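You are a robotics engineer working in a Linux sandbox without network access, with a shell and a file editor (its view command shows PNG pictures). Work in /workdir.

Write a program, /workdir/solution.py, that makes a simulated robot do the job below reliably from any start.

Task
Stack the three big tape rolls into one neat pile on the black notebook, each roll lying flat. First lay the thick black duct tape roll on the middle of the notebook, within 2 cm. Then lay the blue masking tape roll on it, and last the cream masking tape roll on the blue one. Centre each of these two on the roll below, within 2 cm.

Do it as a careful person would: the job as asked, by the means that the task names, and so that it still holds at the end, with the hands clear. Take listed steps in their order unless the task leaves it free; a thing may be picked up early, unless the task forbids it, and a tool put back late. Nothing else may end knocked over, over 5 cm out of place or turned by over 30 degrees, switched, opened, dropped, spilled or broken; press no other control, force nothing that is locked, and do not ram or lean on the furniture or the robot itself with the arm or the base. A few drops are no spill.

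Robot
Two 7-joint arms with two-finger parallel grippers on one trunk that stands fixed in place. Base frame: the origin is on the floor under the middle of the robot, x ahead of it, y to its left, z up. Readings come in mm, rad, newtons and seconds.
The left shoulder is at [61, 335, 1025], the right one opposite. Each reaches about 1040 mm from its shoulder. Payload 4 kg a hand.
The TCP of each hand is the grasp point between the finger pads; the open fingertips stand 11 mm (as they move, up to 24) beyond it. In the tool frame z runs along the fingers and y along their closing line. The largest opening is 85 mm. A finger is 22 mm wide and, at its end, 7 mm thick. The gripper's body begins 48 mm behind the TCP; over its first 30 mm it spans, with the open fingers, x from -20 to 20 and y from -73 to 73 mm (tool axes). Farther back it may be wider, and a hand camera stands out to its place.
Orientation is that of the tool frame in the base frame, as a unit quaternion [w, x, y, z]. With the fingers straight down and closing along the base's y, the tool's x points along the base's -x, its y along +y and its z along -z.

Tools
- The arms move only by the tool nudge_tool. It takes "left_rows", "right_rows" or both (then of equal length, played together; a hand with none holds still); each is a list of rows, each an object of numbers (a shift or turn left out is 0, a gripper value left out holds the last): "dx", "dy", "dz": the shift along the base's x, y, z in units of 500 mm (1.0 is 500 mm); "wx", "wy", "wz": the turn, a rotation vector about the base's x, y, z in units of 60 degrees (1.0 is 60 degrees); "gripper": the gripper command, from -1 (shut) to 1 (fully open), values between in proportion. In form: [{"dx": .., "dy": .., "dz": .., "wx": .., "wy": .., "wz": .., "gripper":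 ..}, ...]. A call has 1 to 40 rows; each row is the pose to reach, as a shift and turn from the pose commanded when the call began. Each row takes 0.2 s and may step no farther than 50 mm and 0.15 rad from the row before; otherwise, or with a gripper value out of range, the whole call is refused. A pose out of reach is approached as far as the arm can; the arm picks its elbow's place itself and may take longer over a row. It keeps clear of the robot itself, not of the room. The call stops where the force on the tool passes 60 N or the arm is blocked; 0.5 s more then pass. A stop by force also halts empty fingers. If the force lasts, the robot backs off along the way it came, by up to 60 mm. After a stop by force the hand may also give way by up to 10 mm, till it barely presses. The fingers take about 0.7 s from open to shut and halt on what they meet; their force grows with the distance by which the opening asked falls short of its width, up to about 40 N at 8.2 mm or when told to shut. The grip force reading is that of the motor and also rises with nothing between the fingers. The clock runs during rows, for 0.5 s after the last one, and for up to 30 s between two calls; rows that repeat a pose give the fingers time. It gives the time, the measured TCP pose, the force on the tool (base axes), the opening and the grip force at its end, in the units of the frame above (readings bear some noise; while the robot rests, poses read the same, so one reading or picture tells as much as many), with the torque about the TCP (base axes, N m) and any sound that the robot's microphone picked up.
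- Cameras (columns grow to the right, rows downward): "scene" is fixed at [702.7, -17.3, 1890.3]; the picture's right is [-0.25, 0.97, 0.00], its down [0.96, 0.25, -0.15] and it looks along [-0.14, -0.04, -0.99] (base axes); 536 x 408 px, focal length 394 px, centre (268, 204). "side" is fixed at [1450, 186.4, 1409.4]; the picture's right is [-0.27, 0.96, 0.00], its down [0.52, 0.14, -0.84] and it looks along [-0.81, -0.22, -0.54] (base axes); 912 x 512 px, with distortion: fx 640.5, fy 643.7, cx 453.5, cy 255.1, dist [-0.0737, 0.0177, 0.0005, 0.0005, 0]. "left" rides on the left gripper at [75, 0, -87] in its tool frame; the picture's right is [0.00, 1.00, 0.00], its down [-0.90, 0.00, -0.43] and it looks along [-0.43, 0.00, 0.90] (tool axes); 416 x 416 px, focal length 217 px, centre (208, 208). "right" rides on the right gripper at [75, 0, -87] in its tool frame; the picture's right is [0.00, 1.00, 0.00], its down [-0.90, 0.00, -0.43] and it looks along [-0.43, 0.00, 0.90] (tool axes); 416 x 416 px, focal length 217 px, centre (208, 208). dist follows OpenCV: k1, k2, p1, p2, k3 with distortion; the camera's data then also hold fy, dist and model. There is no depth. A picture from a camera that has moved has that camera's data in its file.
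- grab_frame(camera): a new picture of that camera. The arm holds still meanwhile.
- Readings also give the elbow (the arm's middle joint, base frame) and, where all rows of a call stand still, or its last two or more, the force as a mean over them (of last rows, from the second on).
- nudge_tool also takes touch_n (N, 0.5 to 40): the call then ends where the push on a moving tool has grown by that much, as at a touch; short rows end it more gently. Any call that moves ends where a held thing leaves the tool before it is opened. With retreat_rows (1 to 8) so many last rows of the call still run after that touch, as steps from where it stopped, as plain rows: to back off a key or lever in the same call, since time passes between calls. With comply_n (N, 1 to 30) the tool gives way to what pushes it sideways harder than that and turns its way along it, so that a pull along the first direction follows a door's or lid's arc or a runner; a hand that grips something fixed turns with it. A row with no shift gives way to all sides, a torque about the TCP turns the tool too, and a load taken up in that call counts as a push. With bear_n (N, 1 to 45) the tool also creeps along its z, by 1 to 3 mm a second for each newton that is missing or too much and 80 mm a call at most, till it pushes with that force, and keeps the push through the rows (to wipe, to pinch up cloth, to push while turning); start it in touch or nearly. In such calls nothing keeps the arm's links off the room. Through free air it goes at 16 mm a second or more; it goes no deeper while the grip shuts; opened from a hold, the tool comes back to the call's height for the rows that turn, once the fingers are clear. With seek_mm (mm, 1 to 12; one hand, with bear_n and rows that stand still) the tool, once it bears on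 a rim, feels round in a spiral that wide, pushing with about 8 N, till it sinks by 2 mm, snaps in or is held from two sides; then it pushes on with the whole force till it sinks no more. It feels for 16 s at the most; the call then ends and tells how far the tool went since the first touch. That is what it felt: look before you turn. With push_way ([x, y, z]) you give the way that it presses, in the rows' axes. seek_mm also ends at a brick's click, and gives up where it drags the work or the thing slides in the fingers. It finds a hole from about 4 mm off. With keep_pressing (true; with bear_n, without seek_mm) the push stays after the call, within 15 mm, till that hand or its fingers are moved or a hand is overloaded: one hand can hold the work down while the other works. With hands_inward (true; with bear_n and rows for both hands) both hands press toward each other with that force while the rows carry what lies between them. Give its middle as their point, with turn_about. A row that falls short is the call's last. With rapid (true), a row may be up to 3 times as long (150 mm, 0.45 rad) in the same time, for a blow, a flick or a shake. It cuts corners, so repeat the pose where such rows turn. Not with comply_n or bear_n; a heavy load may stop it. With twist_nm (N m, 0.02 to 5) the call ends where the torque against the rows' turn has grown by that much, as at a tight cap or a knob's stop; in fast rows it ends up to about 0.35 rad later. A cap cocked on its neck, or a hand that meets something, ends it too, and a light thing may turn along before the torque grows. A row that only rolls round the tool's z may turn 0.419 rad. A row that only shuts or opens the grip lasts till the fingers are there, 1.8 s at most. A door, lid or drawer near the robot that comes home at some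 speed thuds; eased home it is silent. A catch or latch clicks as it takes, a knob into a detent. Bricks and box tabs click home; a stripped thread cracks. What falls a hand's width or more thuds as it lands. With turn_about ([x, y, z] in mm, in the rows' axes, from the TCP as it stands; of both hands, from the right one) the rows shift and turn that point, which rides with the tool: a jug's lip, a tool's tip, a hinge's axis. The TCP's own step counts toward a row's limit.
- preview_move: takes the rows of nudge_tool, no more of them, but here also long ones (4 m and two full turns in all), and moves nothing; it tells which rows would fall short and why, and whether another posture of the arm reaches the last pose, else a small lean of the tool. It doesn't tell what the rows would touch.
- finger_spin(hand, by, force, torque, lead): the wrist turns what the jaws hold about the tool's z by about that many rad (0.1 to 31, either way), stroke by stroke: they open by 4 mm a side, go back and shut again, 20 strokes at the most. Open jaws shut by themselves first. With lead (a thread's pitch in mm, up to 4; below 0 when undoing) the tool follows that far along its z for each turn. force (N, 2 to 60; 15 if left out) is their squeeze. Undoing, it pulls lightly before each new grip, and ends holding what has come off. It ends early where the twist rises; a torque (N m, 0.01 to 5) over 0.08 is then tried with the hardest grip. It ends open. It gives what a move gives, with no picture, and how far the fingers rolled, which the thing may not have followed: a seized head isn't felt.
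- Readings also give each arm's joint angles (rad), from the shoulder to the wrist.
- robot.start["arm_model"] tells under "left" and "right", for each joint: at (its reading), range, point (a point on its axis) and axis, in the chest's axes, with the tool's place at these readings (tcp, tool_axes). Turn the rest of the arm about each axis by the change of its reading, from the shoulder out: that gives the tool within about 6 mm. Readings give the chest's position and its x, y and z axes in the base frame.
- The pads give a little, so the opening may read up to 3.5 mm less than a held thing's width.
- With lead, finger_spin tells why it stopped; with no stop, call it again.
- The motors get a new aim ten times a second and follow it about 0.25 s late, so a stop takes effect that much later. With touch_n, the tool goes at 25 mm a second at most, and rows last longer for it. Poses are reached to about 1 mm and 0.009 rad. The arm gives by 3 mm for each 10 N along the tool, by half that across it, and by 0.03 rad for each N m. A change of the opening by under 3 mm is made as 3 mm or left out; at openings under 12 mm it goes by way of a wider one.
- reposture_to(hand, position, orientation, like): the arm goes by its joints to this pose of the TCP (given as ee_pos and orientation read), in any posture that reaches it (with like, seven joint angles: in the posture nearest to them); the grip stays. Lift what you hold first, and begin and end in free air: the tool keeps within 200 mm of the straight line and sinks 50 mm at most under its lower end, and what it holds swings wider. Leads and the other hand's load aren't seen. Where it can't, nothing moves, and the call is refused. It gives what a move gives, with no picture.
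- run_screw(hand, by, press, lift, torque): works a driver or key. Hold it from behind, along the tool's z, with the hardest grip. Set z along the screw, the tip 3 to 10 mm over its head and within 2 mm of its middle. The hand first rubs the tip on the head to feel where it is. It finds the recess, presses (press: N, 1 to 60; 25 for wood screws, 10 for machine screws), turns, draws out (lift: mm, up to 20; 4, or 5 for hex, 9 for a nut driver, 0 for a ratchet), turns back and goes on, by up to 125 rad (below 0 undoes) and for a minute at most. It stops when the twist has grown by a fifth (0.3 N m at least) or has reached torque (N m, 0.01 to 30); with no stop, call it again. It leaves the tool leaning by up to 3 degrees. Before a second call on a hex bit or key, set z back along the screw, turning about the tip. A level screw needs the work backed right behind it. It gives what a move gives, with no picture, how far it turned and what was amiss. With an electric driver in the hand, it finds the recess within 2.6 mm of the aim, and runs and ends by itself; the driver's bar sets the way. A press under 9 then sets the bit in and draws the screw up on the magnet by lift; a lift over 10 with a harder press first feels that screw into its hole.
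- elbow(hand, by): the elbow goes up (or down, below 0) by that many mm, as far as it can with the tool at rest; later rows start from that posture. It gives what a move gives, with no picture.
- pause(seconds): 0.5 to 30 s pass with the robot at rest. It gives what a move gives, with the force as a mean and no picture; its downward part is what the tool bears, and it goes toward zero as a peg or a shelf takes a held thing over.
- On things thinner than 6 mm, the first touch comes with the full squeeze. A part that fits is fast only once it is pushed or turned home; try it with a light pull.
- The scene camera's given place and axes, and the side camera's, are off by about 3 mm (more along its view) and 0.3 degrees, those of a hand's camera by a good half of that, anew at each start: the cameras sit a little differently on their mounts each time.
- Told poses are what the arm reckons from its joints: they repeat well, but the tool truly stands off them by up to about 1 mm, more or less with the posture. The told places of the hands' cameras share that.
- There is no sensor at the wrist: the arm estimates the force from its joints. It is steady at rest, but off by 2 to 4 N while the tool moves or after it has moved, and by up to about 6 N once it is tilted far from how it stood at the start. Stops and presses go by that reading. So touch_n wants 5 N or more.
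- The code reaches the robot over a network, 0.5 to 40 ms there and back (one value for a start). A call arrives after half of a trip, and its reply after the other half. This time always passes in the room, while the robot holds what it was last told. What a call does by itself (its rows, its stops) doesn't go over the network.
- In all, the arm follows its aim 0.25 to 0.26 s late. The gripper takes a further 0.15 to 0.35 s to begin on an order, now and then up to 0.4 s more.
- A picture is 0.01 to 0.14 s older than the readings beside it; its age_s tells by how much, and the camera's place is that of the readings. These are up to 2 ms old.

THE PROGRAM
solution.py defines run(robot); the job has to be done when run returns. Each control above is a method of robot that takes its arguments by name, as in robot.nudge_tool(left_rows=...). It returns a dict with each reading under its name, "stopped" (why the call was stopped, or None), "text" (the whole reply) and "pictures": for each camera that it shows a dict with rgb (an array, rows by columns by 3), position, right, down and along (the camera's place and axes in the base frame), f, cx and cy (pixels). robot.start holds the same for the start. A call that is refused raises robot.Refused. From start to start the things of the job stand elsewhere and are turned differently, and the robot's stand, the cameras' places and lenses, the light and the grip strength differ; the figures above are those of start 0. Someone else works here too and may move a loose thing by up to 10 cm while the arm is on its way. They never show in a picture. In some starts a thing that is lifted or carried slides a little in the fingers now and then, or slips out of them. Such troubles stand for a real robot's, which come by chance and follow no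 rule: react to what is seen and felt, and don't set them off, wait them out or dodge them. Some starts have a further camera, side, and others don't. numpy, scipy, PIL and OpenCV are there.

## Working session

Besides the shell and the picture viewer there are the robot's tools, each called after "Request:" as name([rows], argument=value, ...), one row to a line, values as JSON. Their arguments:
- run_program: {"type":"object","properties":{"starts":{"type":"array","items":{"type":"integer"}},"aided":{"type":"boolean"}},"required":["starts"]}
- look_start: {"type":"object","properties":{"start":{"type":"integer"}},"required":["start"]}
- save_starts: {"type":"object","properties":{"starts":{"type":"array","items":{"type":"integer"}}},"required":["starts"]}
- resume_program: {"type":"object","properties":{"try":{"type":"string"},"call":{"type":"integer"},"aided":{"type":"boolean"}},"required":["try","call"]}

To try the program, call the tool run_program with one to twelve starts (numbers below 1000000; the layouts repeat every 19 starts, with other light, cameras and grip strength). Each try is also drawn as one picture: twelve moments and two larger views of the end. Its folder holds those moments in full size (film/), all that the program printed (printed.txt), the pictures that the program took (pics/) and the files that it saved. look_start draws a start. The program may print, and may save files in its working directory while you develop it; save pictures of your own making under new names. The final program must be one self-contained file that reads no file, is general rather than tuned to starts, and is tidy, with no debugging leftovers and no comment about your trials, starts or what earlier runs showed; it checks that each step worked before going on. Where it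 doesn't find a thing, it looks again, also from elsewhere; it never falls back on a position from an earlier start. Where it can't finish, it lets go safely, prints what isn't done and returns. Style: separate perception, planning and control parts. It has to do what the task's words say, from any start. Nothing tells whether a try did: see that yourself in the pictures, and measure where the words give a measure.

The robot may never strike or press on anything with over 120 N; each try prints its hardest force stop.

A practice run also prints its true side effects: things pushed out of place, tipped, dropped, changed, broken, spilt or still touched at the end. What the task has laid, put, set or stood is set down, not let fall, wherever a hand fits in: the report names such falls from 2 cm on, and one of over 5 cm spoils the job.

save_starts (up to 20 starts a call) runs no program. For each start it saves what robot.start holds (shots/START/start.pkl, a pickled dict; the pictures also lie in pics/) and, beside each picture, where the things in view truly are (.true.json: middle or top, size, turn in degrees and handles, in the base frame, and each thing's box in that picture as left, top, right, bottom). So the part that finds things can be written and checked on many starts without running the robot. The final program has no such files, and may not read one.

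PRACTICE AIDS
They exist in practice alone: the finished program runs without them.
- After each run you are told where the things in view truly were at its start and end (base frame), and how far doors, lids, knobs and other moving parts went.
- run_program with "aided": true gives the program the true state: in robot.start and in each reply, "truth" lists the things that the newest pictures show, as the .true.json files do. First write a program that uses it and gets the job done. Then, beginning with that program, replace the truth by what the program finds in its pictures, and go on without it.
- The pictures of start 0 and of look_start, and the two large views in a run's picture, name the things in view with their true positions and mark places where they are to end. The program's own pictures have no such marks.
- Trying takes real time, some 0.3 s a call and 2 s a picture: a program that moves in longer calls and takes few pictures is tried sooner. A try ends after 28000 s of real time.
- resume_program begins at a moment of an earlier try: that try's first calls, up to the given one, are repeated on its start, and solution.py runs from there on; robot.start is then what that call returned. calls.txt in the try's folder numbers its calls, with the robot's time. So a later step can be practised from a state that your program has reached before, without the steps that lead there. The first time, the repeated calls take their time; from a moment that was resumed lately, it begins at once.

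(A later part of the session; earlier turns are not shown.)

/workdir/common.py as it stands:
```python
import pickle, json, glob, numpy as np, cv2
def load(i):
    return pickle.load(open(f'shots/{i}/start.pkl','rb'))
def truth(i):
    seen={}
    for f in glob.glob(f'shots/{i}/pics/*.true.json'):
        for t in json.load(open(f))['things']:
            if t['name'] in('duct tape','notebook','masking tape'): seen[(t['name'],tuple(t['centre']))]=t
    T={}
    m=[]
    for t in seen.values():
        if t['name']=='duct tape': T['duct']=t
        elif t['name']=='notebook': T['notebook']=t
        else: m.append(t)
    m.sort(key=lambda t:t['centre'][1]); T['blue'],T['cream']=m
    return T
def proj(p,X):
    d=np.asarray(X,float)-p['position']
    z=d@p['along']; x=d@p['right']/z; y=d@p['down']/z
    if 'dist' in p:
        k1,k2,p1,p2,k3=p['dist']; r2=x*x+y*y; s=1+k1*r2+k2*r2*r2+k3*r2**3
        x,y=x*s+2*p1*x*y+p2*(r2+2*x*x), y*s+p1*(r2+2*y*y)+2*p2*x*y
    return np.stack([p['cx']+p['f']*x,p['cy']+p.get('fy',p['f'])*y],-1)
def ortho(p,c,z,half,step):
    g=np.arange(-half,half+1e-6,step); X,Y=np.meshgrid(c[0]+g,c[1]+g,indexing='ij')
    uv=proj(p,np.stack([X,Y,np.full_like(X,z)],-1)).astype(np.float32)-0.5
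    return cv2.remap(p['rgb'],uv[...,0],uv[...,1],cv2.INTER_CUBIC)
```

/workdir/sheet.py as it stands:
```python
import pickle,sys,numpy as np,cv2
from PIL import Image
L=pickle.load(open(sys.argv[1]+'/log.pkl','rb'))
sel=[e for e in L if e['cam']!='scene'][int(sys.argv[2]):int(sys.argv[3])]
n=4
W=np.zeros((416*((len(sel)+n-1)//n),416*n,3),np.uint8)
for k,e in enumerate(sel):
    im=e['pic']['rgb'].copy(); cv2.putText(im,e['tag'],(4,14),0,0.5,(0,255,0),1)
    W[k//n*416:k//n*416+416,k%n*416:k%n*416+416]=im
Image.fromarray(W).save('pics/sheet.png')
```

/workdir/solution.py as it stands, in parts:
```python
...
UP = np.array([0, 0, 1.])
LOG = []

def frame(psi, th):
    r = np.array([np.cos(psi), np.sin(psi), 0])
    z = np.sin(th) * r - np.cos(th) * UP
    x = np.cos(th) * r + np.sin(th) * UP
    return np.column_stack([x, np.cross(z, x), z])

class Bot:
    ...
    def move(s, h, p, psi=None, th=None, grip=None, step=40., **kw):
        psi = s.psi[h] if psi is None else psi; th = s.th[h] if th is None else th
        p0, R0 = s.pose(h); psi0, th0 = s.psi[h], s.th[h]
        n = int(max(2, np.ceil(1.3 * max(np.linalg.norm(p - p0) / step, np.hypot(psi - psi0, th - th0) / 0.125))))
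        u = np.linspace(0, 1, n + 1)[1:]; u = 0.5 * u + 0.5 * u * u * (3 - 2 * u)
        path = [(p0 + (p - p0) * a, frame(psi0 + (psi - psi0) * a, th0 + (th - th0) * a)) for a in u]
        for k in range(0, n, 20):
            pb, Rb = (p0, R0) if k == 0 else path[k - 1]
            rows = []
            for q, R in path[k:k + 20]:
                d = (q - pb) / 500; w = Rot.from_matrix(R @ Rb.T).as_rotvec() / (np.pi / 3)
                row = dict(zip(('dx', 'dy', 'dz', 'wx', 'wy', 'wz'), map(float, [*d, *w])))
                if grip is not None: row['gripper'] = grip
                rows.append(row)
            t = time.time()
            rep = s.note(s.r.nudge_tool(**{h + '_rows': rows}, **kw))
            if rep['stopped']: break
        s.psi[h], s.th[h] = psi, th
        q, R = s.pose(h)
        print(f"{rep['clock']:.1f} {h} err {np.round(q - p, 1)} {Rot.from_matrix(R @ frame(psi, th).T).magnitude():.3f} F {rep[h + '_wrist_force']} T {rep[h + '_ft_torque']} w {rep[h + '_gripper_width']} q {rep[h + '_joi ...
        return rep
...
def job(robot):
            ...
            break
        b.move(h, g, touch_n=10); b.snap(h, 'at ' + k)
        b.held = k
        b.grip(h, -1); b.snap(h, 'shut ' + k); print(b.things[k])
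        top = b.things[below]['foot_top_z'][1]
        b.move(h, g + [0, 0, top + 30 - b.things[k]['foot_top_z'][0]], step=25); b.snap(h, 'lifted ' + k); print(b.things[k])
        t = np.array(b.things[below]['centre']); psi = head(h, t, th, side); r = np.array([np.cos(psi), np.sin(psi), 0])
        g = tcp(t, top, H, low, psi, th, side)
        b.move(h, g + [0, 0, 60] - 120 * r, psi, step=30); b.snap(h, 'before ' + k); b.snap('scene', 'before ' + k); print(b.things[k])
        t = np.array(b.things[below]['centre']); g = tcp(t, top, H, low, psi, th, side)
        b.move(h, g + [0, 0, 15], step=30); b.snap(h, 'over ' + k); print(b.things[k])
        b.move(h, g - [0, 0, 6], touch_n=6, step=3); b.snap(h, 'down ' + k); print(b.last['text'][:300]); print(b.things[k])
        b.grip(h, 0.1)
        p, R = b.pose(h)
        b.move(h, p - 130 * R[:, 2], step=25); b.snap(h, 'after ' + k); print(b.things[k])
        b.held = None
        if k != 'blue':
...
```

View /workdir/pics/sheet.png

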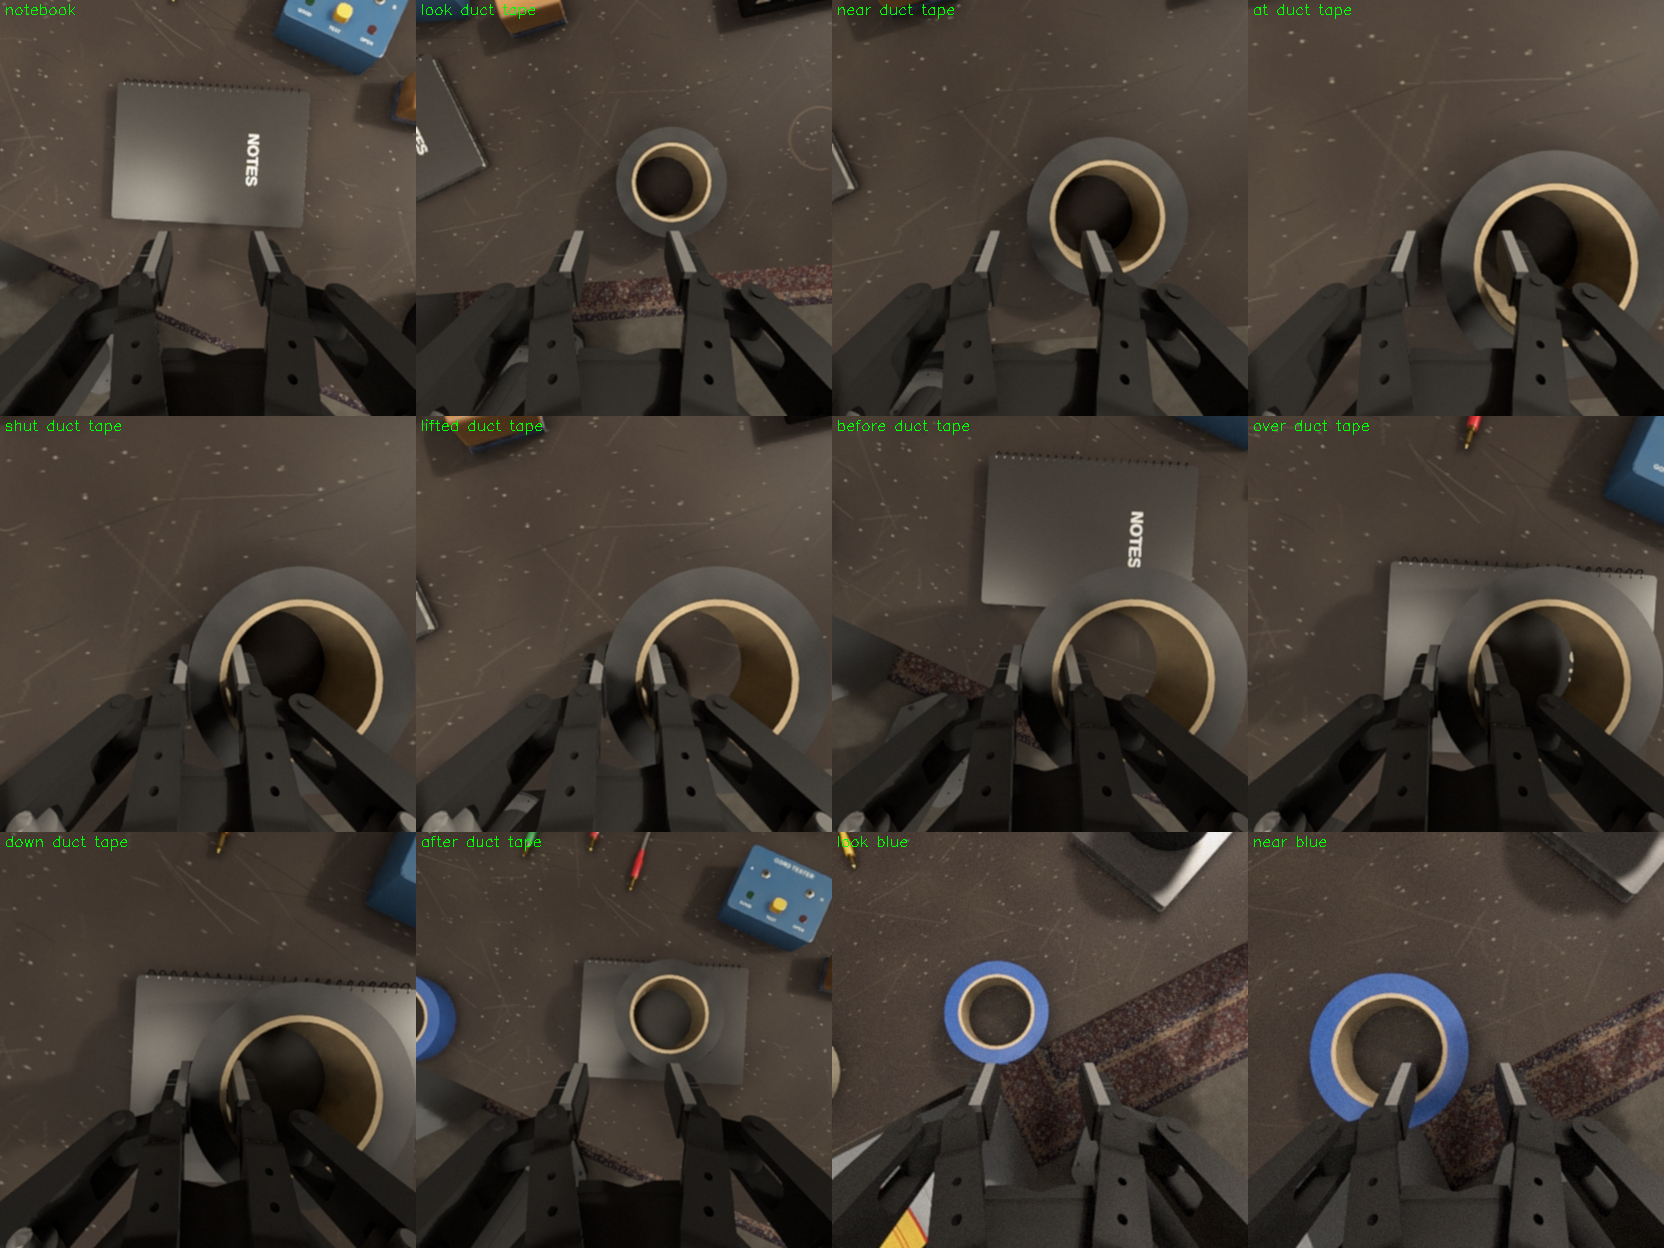

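```bash
cd /workdir; python3 - <<'E'
s=open('solution.py').read()
s=s.replace("LOG = []\n","LOG = []\nimport builtins\nF = open('detail.txt', 'w')\ndef print(*a):\n    builtins.print(*a, file=F, flush=True)\n    if str(a[0]).startswith('MOVED'): builtins.print(*a)\n")
s=s.replace("stop {rep['stopped']} pics {list(rep.get('pictures', {}))}","stop {rep['stopped']} {[k for k in rep if 'sound' in k or 'hear' in k]} {[l for l in rep['text'].splitlines() if not l.startswith(('left','right','clock','chest'))]}")
s=s.replace("        b.move(h, g + [0, 0, 60] - 120 * r, psi, step=30)","        b.move(h, g + [0, 0, 60] - 140 * r, psi, step=30)")
open('solution.py','w').write(s)
E
cp solution.py aided0.py
```

```text
(no output)
```

Request:
run_program(starts=[1,2,3,4,7,11,15,16], aided=true)

```text
start 1: the program ran to its end; ended at 90 s after 71 calls; force stops 0; side effects: none; picture: runs/004_start1/film.png
truly, at the start (base frame, mm): duct tape middle [590.0, -304.0, 734.0], turned 103.0 degrees; notebook middle [702.0, -48.0, 716.0], turned -116.0 degrees; masking tape middle [577.0, 169.0, 722.0], turned 28.0 degrees; masking tape middle [697.0, 328.0, 722.0], turned -84.0 degrees; felt cleaning block middle [860.0, -255.0, 726.0], turned -78.0 degrees; low c piano key middle [876.0, -522.0, 734.0], turned to -0.0 degrees (shut 0.0, open 4.0); test button middle [882.0, -120.0, 746.0], slid to -0.0 (shut 0.0, open 2.0); low d piano key middle [875.0, -545.0, 734.0], turned to -0.0 degrees (shut 0.0, open 4.0); low c sharp piano key middle [898.0, -531.0, 739.0], turned to -0.0 degrees (shut 0.0, open 4.0)
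truly, at the end (base frame, mm): duct tape middle [702.0, -46.0, 747.0], turned 124.0 degrees; notebook middle [702.0, -48.0, 716.0], turned -116.0 degrees; masking tape middle [701.0, -47.0, 783.0], turned 16.0 degrees; masking tape middle [699.0, -48.0, 808.0], turned -114.0 degrees; duster middle [322.0, 618.0, 621.0], its own corners [[191.0, 735.0, 621.0], [203.0, 496.0, 622.0], [445.0, 506.0, 621.0], [433.0, 745.0, 623.0]], 100% lying open
truly, parts that move: low c piano key turns from 0 (shut) to 4 (open) degrees: -0 at the start, -0 to -0 on the way, -0 at the end; test button slides from 0 (shut) to 2 (open) mm: -0 at the start, -0 to -0 on the way, -0 at the end; low d piano key turns from 0 (shut) to 4 (open) degrees: -0 at the start, -0 to -0 on the way, -0 at the end; low c sharp piano key turns from 0 (shut) to 4 (open) degrees: -0 at the start, -0 to -0 on the way, -0 at the end; ctrl key slides from 0 (shut) to 2 (open) mm: -0 at the start, -0 to -0 on the way, -0 at the end; fn key slides from 0 (shut) to 2 (open) mm: -0 at the start, -0 to -0 on the way, -0 at the end; shift key slides from 0 (shut) to 2 (open) mm: -0 at the start, -0 to -0 on the way, -0 at the end; alt key slides from 0 (shut) to 2 (open) mm: -0 at the start, -0 to -0 on the way, -0 at the end

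start 2: the program crashed; ended at 13 s after 6 calls; force stops 0; side effects: none; picture: runs/004_start2/film.png
truly, at the start (base frame, mm): duct tape middle [741.0, -444.0, 734.0], turned 14.0 degrees; notebook middle [599.0, -175.0, 716.0], turned 93.0 degrees; masking tape middle [622.0, 134.0, 722.0], turned -23.0 degrees; masking tape middle [747.0, 280.0, 722.0], turned 0.0 degrees; felt cleaning block middle [796.0, -250.0, 726.0], turned -78.0 degrees; plain spare plug middle [861.0, 151.0, 714.0], turned -87.0 degrees; test button middle [818.0, -115.0, 746.0], slid to -0.0 (shut 0.0, open 2.0); plain spare plug middle [857.0, 273.0, 714.0], turned -96.0 degrees
truly, at the end (base frame, mm): duct tape middle [741.0, -444.0, 734.0], turned 14.0 degrees; notebook middle [599.0, -175.0, 716.0], turned 93.0 degrees; masking tape middle [622.0, 134.0, 722.0], turned -23.0 degrees; masking tape middle [747.0, 280.0, 722.0], turned 0.0 degrees; duster middle [322.0, 568.0, 621.0], its own corners [[191.0, 685.0, 621.0], [203.0, 446.0, 622.0], [445.0, 456.0, 621.0], [433.0, 695.0, 623.0]], 100% lying open; felt cleaning block middle [796.0, -250.0, 726.0], turned -78.0 degrees
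truly, parts that move: test button slides from 0 (shut) to 2 (open) mm: -0 at the start, -0 to -0 on the way, -0 at the end
Traceback (most recent call last):
  File "solution.py", line 85, in run
    job(robot)
    ~~~^^^^^^^
  File "solution.py", line 106, in job
    b.move(h, nb + [0, 0, 130] - 90 * np.array([np.cos(psi), np.sin(psi), 0]), psi, th); b.snap(h, 'notebook')
    ~~~~~~^^^^^^^^^^^^^^^^^^^^^^^^^^^^^^^^^^^^^^^^^^^^^^^^^^^^^^^^^^^^^^^^^^^^^^^^^^^^^
  File "solution.py", line 64, in move
    rep = s.note(s.r.nudge_tool(**{h + '_rows': rows}, **kw))
                 ~~~~~~~~~~~~~~^^^^^^^^^^^^^^^^^^^^^^^^^^^^^
Refused: row 1 steps farther than a row can; nothing moved

start 3: the program crashed; ended at 14 s after 6 calls; force stops 0; side effects: none; picture: runs/004_start3/film.png
truly, at the start (base frame, mm): duct tape middle [833.0, -471.0, 734.0], turned 164.0 degrees; notebook middle [692.0, -92.0, 716.0], turned 35.0 degrees; masking tape middle [640.0, 152.0, 722.0], turned 67.0 degrees; masking tape middle [762.0, 432.0, 722.0], turned -97.0 degrees
truly, at the end (base frame, mm): duct tape middle [833.0, -471.0, 734.0], turned 164.0 degrees; notebook middle [692.0, -92.0, 716.0], turned 35.0 degrees; masking tape middle [640.0, 152.0, 722.0], turned 67.0 degrees; masking tape middle [762.0, 432.0, 722.0], turned -97.0 degrees; duster middle [372.0, 518.0, 621.0], its own corners [[241.0, 635.0, 621.0], [253.0, 396.0, 622.0], [495.0, 406.0, 621.0], [483.0, 645.0, 623.0]], 100% lying open
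Traceback (most recent call last):
  File "solution.py", line 85, in run
    job(robot)
    ~~~^^^^^^^
  File "solution.py", line 106, in job
    b.move(h, nb + [0, 0, 130] - 90 * np.array([np.cos(psi), np.sin(psi), 0]), psi, th); b.snap(h, 'notebook')
    ~~~~~~^^^^^^^^^^^^^^^^^^^^^^^^^^^^^^^^^^^^^^^^^^^^^^^^^^^^^^^^^^^^^^^^^^^^^^^^^^^^^
  File "solution.py", line 64, in move
    rep = s.note(s.r.nudge_tool(**{h + '_rows': rows}, **kw))
                 ~~~~~~~~~~~~~~^^^^^^^^^^^^^^^^^^^^^^^^^^^^^
Refused: row 1 steps farther than a row can; nothing moved

start 4: the program crashed; ended at 33 s after 22 calls; force stops 0; side effects: none; picture: runs/004_start4/film.png
truly, at the start (base frame, mm): duct tape middle [688.0, -330.0, 734.0], turned -96.0 degrees; notebook middle [773.0, 97.0, 716.0], turned -91.0 degrees; masking tape middle [648.0, 330.0, 722.0], turned -76.0 degrees; masking tape middle [736.0, 519.0, 722.0], turned -17.0 degrees; plain spare plug middle [907.0, 323.0, 714.0], turned -96.0 degrees; plain spare plug middle [912.0, 201.0, 714.0], turned -87.0 degrees; banded spare plug middle [939.0, 268.0, 714.0], turned -80.0 degrees
truly, at the end (base frame, mm): duct tape middle [688.0, -299.0, 734.0], turned -94.0 degrees; notebook middle [773.0, 97.0, 716.0], turned -91.0 degrees; masking tape middle [648.0, 330.0, 722.0], turned -76.0 degrees; masking tape middle [736.0, 519.0, 722.0], turned -17.0 degrees; felt cleaning block middle [910.0, -154.0, 726.0], turned -78.0 degrees; test button middle [932.0, -19.0, 746.0], slid to -0.0 (shut 0.0, open 2.0); cord tester middle [950.0, -19.0, 726.0], turned -90.0 degrees; duster middle [372.0, 618.0, 621.0], its own corners [[241.0, 735.0, 621.0], [253.0, 496.0, 622.0], [495.0,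 506.0, 621.0], [483.0, 745.0, 623.0]], 100% lying open; plain spare plug middle [929.0, 58.0, 714.0], turned -82.0 degrees; ctrl key middle [993.0, -427.0, 718.0], slid to -0.0 (shut 0.0, open 2.0); low c piano key middle [926.0, -522.0, 734.0], turned to -0.0 degrees (shut 0.0, open 4.0); fn key middle [996.0, -451.0, 718.0], slid to -0.0 (shut 0.0, open 2.0); low d piano key middle [925.0, -545.0, 734.0], turned to -0.0 degrees (shut 0.0, open 4.0); low c sharp piano key middle [948.0, -531.0, 739.0], turned to -0.0 degrees (shut 0.0, open 4.0); low d sharp piano key middle [951.0, -552.0, 739.0], turned to -0.0 degrees (shut 0.0, open 4.0); low e piano key middle [932.0, -567.0, 734.0], turned to -0.0 degrees (shut 0.0, open 4.0)
truly, parts that move: test button slides from 0 (shut) to 2 (open) mm: -0 at the start, -0 to -0 on the way, -0 at the end; low c piano key turns from 0 (shut) to 4 (open) degrees: -0 at the start, -0 to -0 on the way, -0 at the end; low d piano key turns from 0 (shut) to 4 (open) degrees: -0 at the start, -0 to -0 on the way, -0 at the end; ctrl key slides from 0 (shut) to 2 (open) mm: -0 at the start, -0 to -0 on the way, -0 at the end; low c sharp piano key turns from 0 (shut) to 4 (open) degrees: -0 at the start, -0 to -0 on the way, -0 at the end; fn key slides from 0 (shut) to 2 (open) mm: -0 at the start, -0 to -0 on the way, -0 at the end; low e piano key turns from 0 (shut) to 4 (open) degrees: -0 at the start, -0 to -0 on the way, -0 at the end; low d sharp piano key turns from 0 (shut) to 4 (open) degrees: -0 at the start, -0 to -0 on the way, -0 at the end
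Traceback (most recent call last):
  File "solution.py", line 85, in run
    job(robot)
    ~~~^^^^^^^
  File "solution.py", line 124, in job
    b.move(h, g + [0, 0, 15], step=30); b.snap(h, 'over ' + k); print(b.things[k])
    ~~~~~~^^^^^^^^^^^^^^^^^^^^^^^^^^^^
  File "solution.py", line 64, in move
    rep = s.note(s.r.nudge_tool(**{h + '_rows': rows}, **kw))
                 ~~~~~~~~~~~~~~^^^^^^^^^^^^^^^^^^^^^^^^^^^^^
Refused: row 1 steps farther than a row can; nothing moved

start 7: the program ran to its end; ended at 95 s after 72 calls; force stops 0; side effects: none; picture: runs/004_start7/film.png
truly, at the start (base frame, mm): duct tape middle [638.0, -423.0, 734.0], turned -123.0 degrees; notebook middle [749.0, -36.0, 716.0], turned -175.0 degrees; masking tape middle [650.0, 305.0, 722.0], turned 6.0 degrees; masking tape middle [726.0, 519.0, 722.0], turned -60.0 degrees; felt cleaning block middle [910.0, -253.0, 726.0], turned -78.0 degrees
truly, at the end (base frame, mm): duct tape middle [749.0, -35.0, 747.0], turned -89.0 degrees; notebook middle [749.0, -36.0, 716.0], turned -175.0 degrees; masking tape middle [748.0, -36.0, 783.0], turned -19.0 degrees; masking tape middle [747.0, -36.0, 808.0], turned -103.0 degrees; duster middle [372.0, 518.0, 621.0], its own corners [[241.0, 635.0, 621.0], [253.0, 396.0, 622.0], [495.0, 406.0, 621.0], [483.0, 645.0, 623.0]], 100% lying open
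truly, parts that move: test button slides from 0 (shut) to 2 (open) mm: -0 at the start, -0 to -0 on the way, -0 at the end; low c piano key turns from 0 (shut) to 4 (open) degrees: -0 at the start, -0 to -0 on the way, -0 at the end; ctrl key slides from 0 (shut) to 2 (open) mm: -0 at the start, -0 to -0 on the way, -0 at the end; low d piano key turns from 0 (shut) to 4 (open) degrees: -0 at the start, -0 to -0 on the way, -0 at the end; low c sharp piano key turns from 0 (shut) to 4 (open) degrees: -0 at the start, -0 to -0 on the way, -0 at the end; fn key slides from 0 (shut) to 2 (open) mm: -0 at the start, -0 to -0 on the way, -0 at the end; low e piano key turns from 0 (shut) to 4 (open) degrees: -0 at the start, -0 to -0 on the way, -0 at the end; shift key slides from 0 (shut) to 2 (open) mm: -0 at the start, -0 to -0 on the way, -0 at the end

start 11: the program crashed; ended at 14 s after 6 calls; force stops 0; side effects: none; picture: runs/004_start11/film.png
truly, at the start (base frame, mm): duct tape middle [713.0, -417.0, 734.0], turned -114.0 degrees; notebook middle [707.0, -51.0, 716.0], turned 2.0 degrees; masking tape middle [615.0, 160.0, 722.0], turned -178.0 degrees; masking tape middle [676.0, 383.0, 722.0], turned 158.0 degrees; plain spare plug middle [861.0, 201.0, 714.0], turned -87.0 degrees; plain spare plug middle [857.0, 323.0, 714.0], turned -96.0 degrees; banded spare plug middle [889.0, 268.0, 714.0], turned -80.0 degrees; banded spare plug middle [904.0, 129.0, 714.0], turned -78.0 degrees; banded spare plug middle [899.0, 384.0, 714.0], turned -78.0 degrees; plain spare plug middle [879.0, 58.0, 714.0], turned -82.0 degrees
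truly, at the end (base frame, mm): duct tape middle [713.0, -417.0, 734.0], turned -114.0 degrees; notebook middle [707.0, -51.0, 716.0], turned 2.0 degrees; masking tape middle [615.0, 160.0, 722.0], turned -178.0 degrees; masking tape middle [676.0, 383.0, 722.0], turned 158.0 degrees; duster middle [322.0, 618.0, 621.0], its own corners [[191.0, 735.0, 621.0], [203.0, 496.0, 622.0], [445.0, 506.0, 621.0], [433.0, 745.0, 623.0]], 100% lying open
Traceback (most recent call last):
  File "solution.py", line 85, in run
    job(robot)
    ~~~^^^^^^^
  File "solution.py", line 106, in job
    b.move(h, nb + [0, 0, 130] - 90 * np.array([np.cos(psi), np.sin(psi), 0]), psi, th); b.snap(h, 'notebook')
    ~~~~~~^^^^^^^^^^^^^^^^^^^^^^^^^^^^^^^^^^^^^^^^^^^^^^^^^^^^^^^^^^^^^^^^^^^^^^^^^^^^^
  File "solution.py", line 64, in move
    rep = s.note(s.r.nudge_tool(**{h + '_rows': rows}, **kw))
                 ~~~~~~~~~~~~~~^^^^^^^^^^^^^^^^^^^^^^^^^^^^^
Refused: row 1 steps farther than a row can; nothing moved

start 15: the program crashed; ended at 14 s after 6 calls; force stops 0; side effects: none; picture: runs/004_start15/film.png
truly, at the start (base frame, mm): duct tape middle [746.0, -594.0, 734.0], turned -20.0 degrees; notebook middle [714.0, -220.0, 716.0], turned -131.0 degrees; masking tape middle [664.0, -10.0, 722.0], turned 95.0 degrees; masking tape middle [833.0, 306.0, 722.0], turned 99.0 degrees
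truly, at the end (base frame, mm): duct tape middle [746.0, -594.0, 734.0], turned -20.0 degrees; notebook middle [714.0, -220.0, 716.0], turned -131.0 degrees; masking tape middle [664.0, -10.0, 722.0], turned 95.0 degrees; masking tape middle [833.0, 306.0, 722.0], turned 99.0 degrees; duster middle [422.0, 518.0, 621.0], its own corners [[291.0, 635.0, 621.0], [303.0, 396.0, 622.0], [545.0, 406.0, 621.0], [533.0, 645.0, 623.0]], 100% lying open
Traceback (most recent call last):
  File "solution.py", line 85, in run
    job(robot)
    ~~~^^^^^^^
  File "solution.py", line 106, in job
    b.move(h, nb + [0, 0, 130] - 90 * np.array([np.cos(psi), np.sin(psi), 0]), psi, th); b.snap(h, 'notebook')
    ~~~~~~^^^^^^^^^^^^^^^^^^^^^^^^^^^^^^^^^^^^^^^^^^^^^^^^^^^^^^^^^^^^^^^^^^^^^^^^^^^^^
  File "solution.py", line 64, in move
    rep = s.note(s.r.nudge_tool(**{h + '_rows': rows}, **kw))
                 ~~~~~~~~~~~~~~^^^^^^^^^^^^^^^^^^^^^^^^^^^^^
Refused: row 1 steps farther than a row can; nothing moved

start 16: the program crashed; ended at 14 s after 6 calls; force stops 0; side effects: none; picture: runs/004_start16/film.png
truly, at the start (base frame, mm): duct tape middle [817.0, -505.0, 734.0], turned -23.0 degrees; notebook middle [777.0, -119.0, 716.0], turned -162.0 degrees; masking tape middle [791.0, 103.0, 722.0], turned -167.0 degrees; masking tape middle [874.0, 366.0, 722.0], turned 8.0 degrees
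truly, at the end (base frame, mm): duct tape middle [817.0, -505.0, 734.0], turned -23.0 degrees; notebook middle [777.0, -119.0, 716.0], turned -162.0 degrees; masking tape middle [791.0, 103.0, 722.0], turned -167.0 degrees; masking tape middle [874.0, 366.0, 722.0], turned 8.0 degrees; duster middle [422.0, 568.0, 621.0], its own corners [[291.0, 685.0, 621.0], [303.0, 446.0, 622.0], [545.0, 456.0, 621.0], [533.0, 695.0, 623.0]], 100% lying open
Traceback (most recent call last):
  File "solution.py", line 85, in run
    job(robot)
    ~~~^^^^^^^
  File "solution.py", line 106, in job
    b.move(h, nb + [0, 0, 130] - 90 * np.array([np.cos(psi), np.sin(psi), 0]), psi, th); b.snap(h, 'notebook')
    ~~~~~~^^^^^^^^^^^^^^^^^^^^^^^^^^^^^^^^^^^^^^^^^^^^^^^^^^^^^^^^^^^^^^^^^^^^^^^^^^^^^
  File "solution.py", line 64, in move
    rep = s.note(s.r.nudge_tool(**{h + '_rows': rows}, **kw))
                 ~~~~~~~~~~~~~~^^^^^^^^^^^^^^^^^^^^^^^^^^^^^
Refused: row 1 steps farther than a row can; nothing moved
```

```bash
cd /workdir; cut -c1-520 runs/004_start4/detail.txt | tail -9; echo; cut -c1-600 runs/004_start2/detail.txt | tail -2; echo; grep -h "stop [^N]" runs/004_start1/detail.txt | cut -c150-700; python3 sheet.py runs/004_start4 3 7
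```

```text
25.3 right err [-0.1  0.5  0.8] 0.003 F [-0.3, -0.8, 0.8] T [0.14, -0.02, -0.23] w 47.3 q [-0.084, 0.557, -0.155, 1.878, 0.061, 0.253, 0.096] el [280.1, -353.9, 1382.0] stop None [] []
26.4 right err [ 0.1  0.1 -0.4] 0.007 F [-0.1, 1.1, 0.9] T [-0.31, 0.07, -0.25] w 47.3 q [-0.031, 0.744, -0.105, 1.806, 0.068, 0.14, 0.077] el [343.9, -343.8, 1335.0] stop None [] []
29.0 right err [ 0.  -0.5 -0.7] 0.002 F [0.2, -1.4, 1.3] T [-0.06, 0.0, -0.09] w 47.3 q [-0.021, 0.869, -0.098, 1.731, 0.075, 0.089, 0.084] el [380.8, -341.9, 1296.9] stop None [] []
grip 30.6 21.8 27.8 [0.5, -1.9, 1.4] None
{'name': 'duct tape', 'centre': [688.0, -328.0, 734.0], 'size': [115.0, 115.0, 48.0], 'yaw': -96.0, 'tilt': 0, 'foot_top_z': [710.0, 758.0]}
31.9 right err [-0.6  0.4  0.2] 0.001 F [-0.5, -0.8, -2.1] T [0.15, -0.11, -0.05] w 21.8 q [-0.031, 0.784, -0.113, 1.723, 0.07, 0.185, 0.084] el [356.0, -345.0, 1324.2] stop None [] []
{'name': 'duct tape', 'centre': [687.0, -327.0, 777.0], 'size': [115.0, 115.0, 48.0], 'yaw': -96.0, 'tilt': 0, 'foot_top_z': [753.0, 801.0]}
33.2 right err [  34.9 -262.4  -23.7] 0.433 F [-0.3, -1.2, 0.6] T [0.05, -0.08, -0.14] w 0.0 q [0.07, 0.771, -0.112, 1.723, 0.082, 0.195, 0.075] el [352.0, -314.9, 1327.1] stop stopped in row 4 (right hand): the held thing left the tool; the commanded pose is now the measured one [] ['stopped in row 4 (right hand): the held thing left the tool; the commanded pose is now the measured one']
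{'name': 'duct tape', 'centre': [688.0, -299.0, 734.0], 'size': [115.0, 115.0, 48.0], 'yaw': -94.0, 'tilt': 0, 'foot_top_z': [710.0, 758.0]}

12.8 right err [ 51.1 100.1  24. ] 2.228 F [-0.1, 0.2, 0.0] T [0.18, 0.3, 0.09] w 47.3 q [0.443, 1.138, 1.934, 1.59, -1.1, 2.049, -3.058] el [413.0, -177.9, 1195.9] stop None [] []
== duct tape 25.0

237.0, 1261.1] stop stopped in row 10 (right hand): the force on the tool changed by as much as was asked; the commanded pose now lies on the row's line, as far along as the tool got [] ["stopped in row 10 (right hand): the force on the tool changed by as much as was asked; the commanded pose now lies on the row's line, as far along as the tool got"]
 1263.0] stop stopped in row 9 (left hand): the force on the tool changed by as much as was asked; the commanded pose now lies on the row's line, as far along as the tool got [] ["stopped in row 9 (left hand): the force on the tool changed by as much as was asked; the commanded pose now lies on the row's line, as far along as the tool got"]
163.1, 1275.0] stop stopped in row 9 (left hand): the force on the tool changed by as much as was asked; the commanded pose now lies on the row's line, as far along as the tool got [] ["stopped in row 9 (left hand): the force on the tool changed by as much as was asked; the commanded pose now lies on the row's line, as far along as the tool got"]
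```

View /workdir/pics/sheet.png

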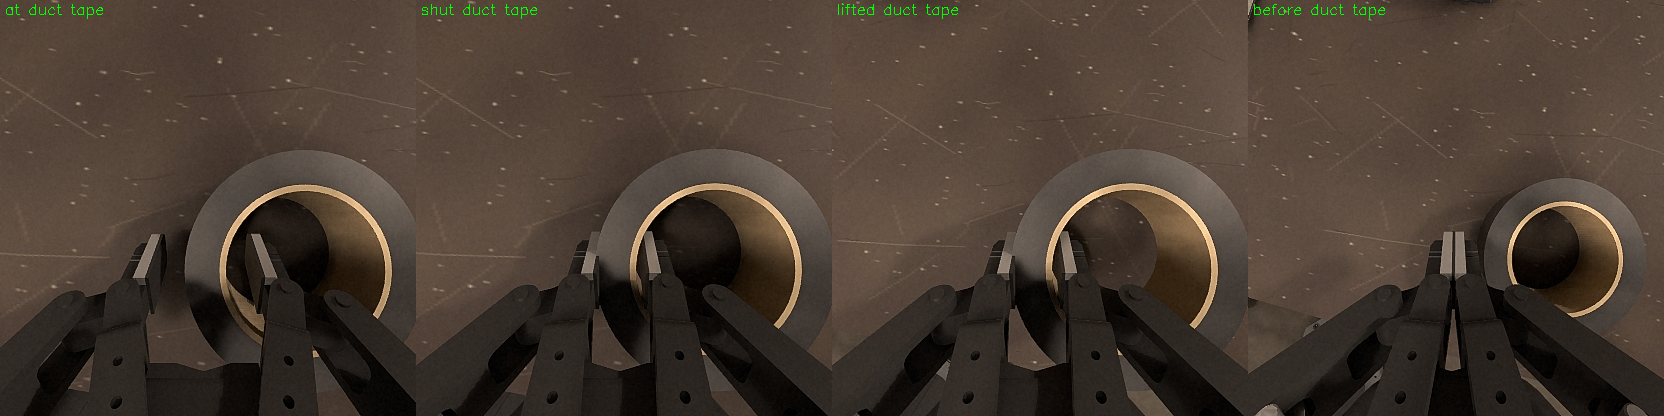

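```bash
cd /workdir; cat > prof.py <<'E'
from common import *
import matplotlib; matplotlib.use('Agg')
E
python3 -c "import matplotlib" 2>&1; cat > prof.py <<'E'
from common import *
from scipy.ndimage import map_coordinates
from scipy.optimize import minimize
from PIL import Image
ims=[]
for run in ('003_start0','004_start1','004_start7'):
    L=pickle.load(open(f'runs/{run}/log.pkl','rb'))
    row=[]
    for e in L:
        for k in ('duct tape','blue','cream'):
            if e['tag']=='near '+k:
                t=e['things'][k]; p=e['pic']; z=t['foot_top_z'][1]
                row.append(ortho(p,t['centre'],z,70,0.45)[:310,:310])
                a=np.linspace(-1.2,1.2,60)+np.arctan2(-p['down'][1],-p['down'][0]); r=np.arange(32,62,0.5)
                def prof(c):
                    P=np.stack([c[0]+np.outer(r,np.cos(a)),c[1]+np.outer(r,np.sin(a)),np.full((len(r),60),z)],-1)
                    uv=proj(p,P)-0.5
                    return np.stack([map_coordinates(p['rgb'][...,j].astype(float),[uv[...,1],uv[...,0]],order=1).mean(1) for j in range(3)],-1)
                c=minimize(lambda c:-(np.diff(prof(c),axis=0)**2).sum(),t['centre'][:2],method='Nelder-Mead',options=dict(initial_simplex=np.array(t['centre'][:2])+np.array([[0,0],[1,0],[0,1]]))).x
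                P=prof(c); g=np.linalg.norm(np.diff(P,axis=0),axis=1); rr=r[:-1]+.25
                pk=[i for i in range(1,len(g)-1) if g[i]>g[i-1] and g[i]>=g[i+1] and g[i]>3]
                print(run,k,np.round(c-t['centre'][:2],1),[round(float((rr[i-1:i+2]*g[i-1:i+2]).sum()/g[i-1:i+2].sum()),1) for i in pk],'rim',P[15].round(),'face',P[34].round(),'out',P[-1].round())
        if e['tag']=='notebook':
            t=e['things']['notebook']; row.append(ortho(e['pic'],t['centre'],723,155,1)[:310,:310])
            y=np.radians(t['yaw']); im=row[-1]
            for sx in(-1,1):
                for sy in(-1,1):
                    q=sx*77.5*np.array([np.cos(y),np.sin(y)])+sy*105*np.array([-np.sin(y),np.cos(y)])+155
                    cv2.circle(im,(int(q[1]),int(q[0])),1,(255,0,0),-1)
    ims.append(np.hstack(row[:4]))
Image.fromarray(np.vstack(ims)).save('pics/z.png')
E
python3 prof.py
```

```text
Traceback (most recent call last):
  File "<string>", line 1, in <module>
    import matplotlib
ModuleNotFoundError: No module named 'matplotlib'
003_start0 duct tape [-1.8 -0. ] [36.7, 40.2, 56.3] rim [193. 169. 133.] face [85. 81. 75.] out [69. 60. 51.]
003_start0 blue [-0.1  0.6] [37.7, 41.2, 56.2] rim [221. 196. 159.] face [ 83. 114. 176.] out [72. 61. 53.]
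003_start0 cream [-0.3  0.5] [37.7, 40.8, 56.3] rim [218. 190. 148.] face [250. 240. 211.] out [70. 59. 51.]
004_start1 duct tape [ 1.1 -1. ] [36.4, 37.6, 38.6, 40.7, 57.1, 58.1] rim [229. 195. 147.] face [88. 80. 73.] out [75. 61. 51.]
004_start1 blue [0.4 0.4] [38.1, 41.2, 56.2] rim [253. 222. 170.] face [111. 138. 197.] out [84. 68. 57.]
004_start1 cream [0.1 1.1] [34.3, 37.9, 39.2, 41.1, 54.9, 56.2, 57.7] rim [244. 207. 154.] face [253. 248. 220.] out [80. 64. 52.]
004_start7 duct tape [-4.   0.4] [37.7, 40.9, 57.4] rim [225. 194. 147.] face [90. 84. 78.] out [72. 61. 52.]
004_start7 blue [-0. -2.] [34.3, 37.7, 41.2, 56.2] rim [235. 207. 164.] face [ 90. 123. 189.] out [75. 65. 57.]
004_start7 cream [ 0.3 -1.9] [37.7, 40.8, 54.3, 56.2, 58.1] rim [195. 168. 128.] face [237. 225. 192.] out [66. 56. 48.]
```

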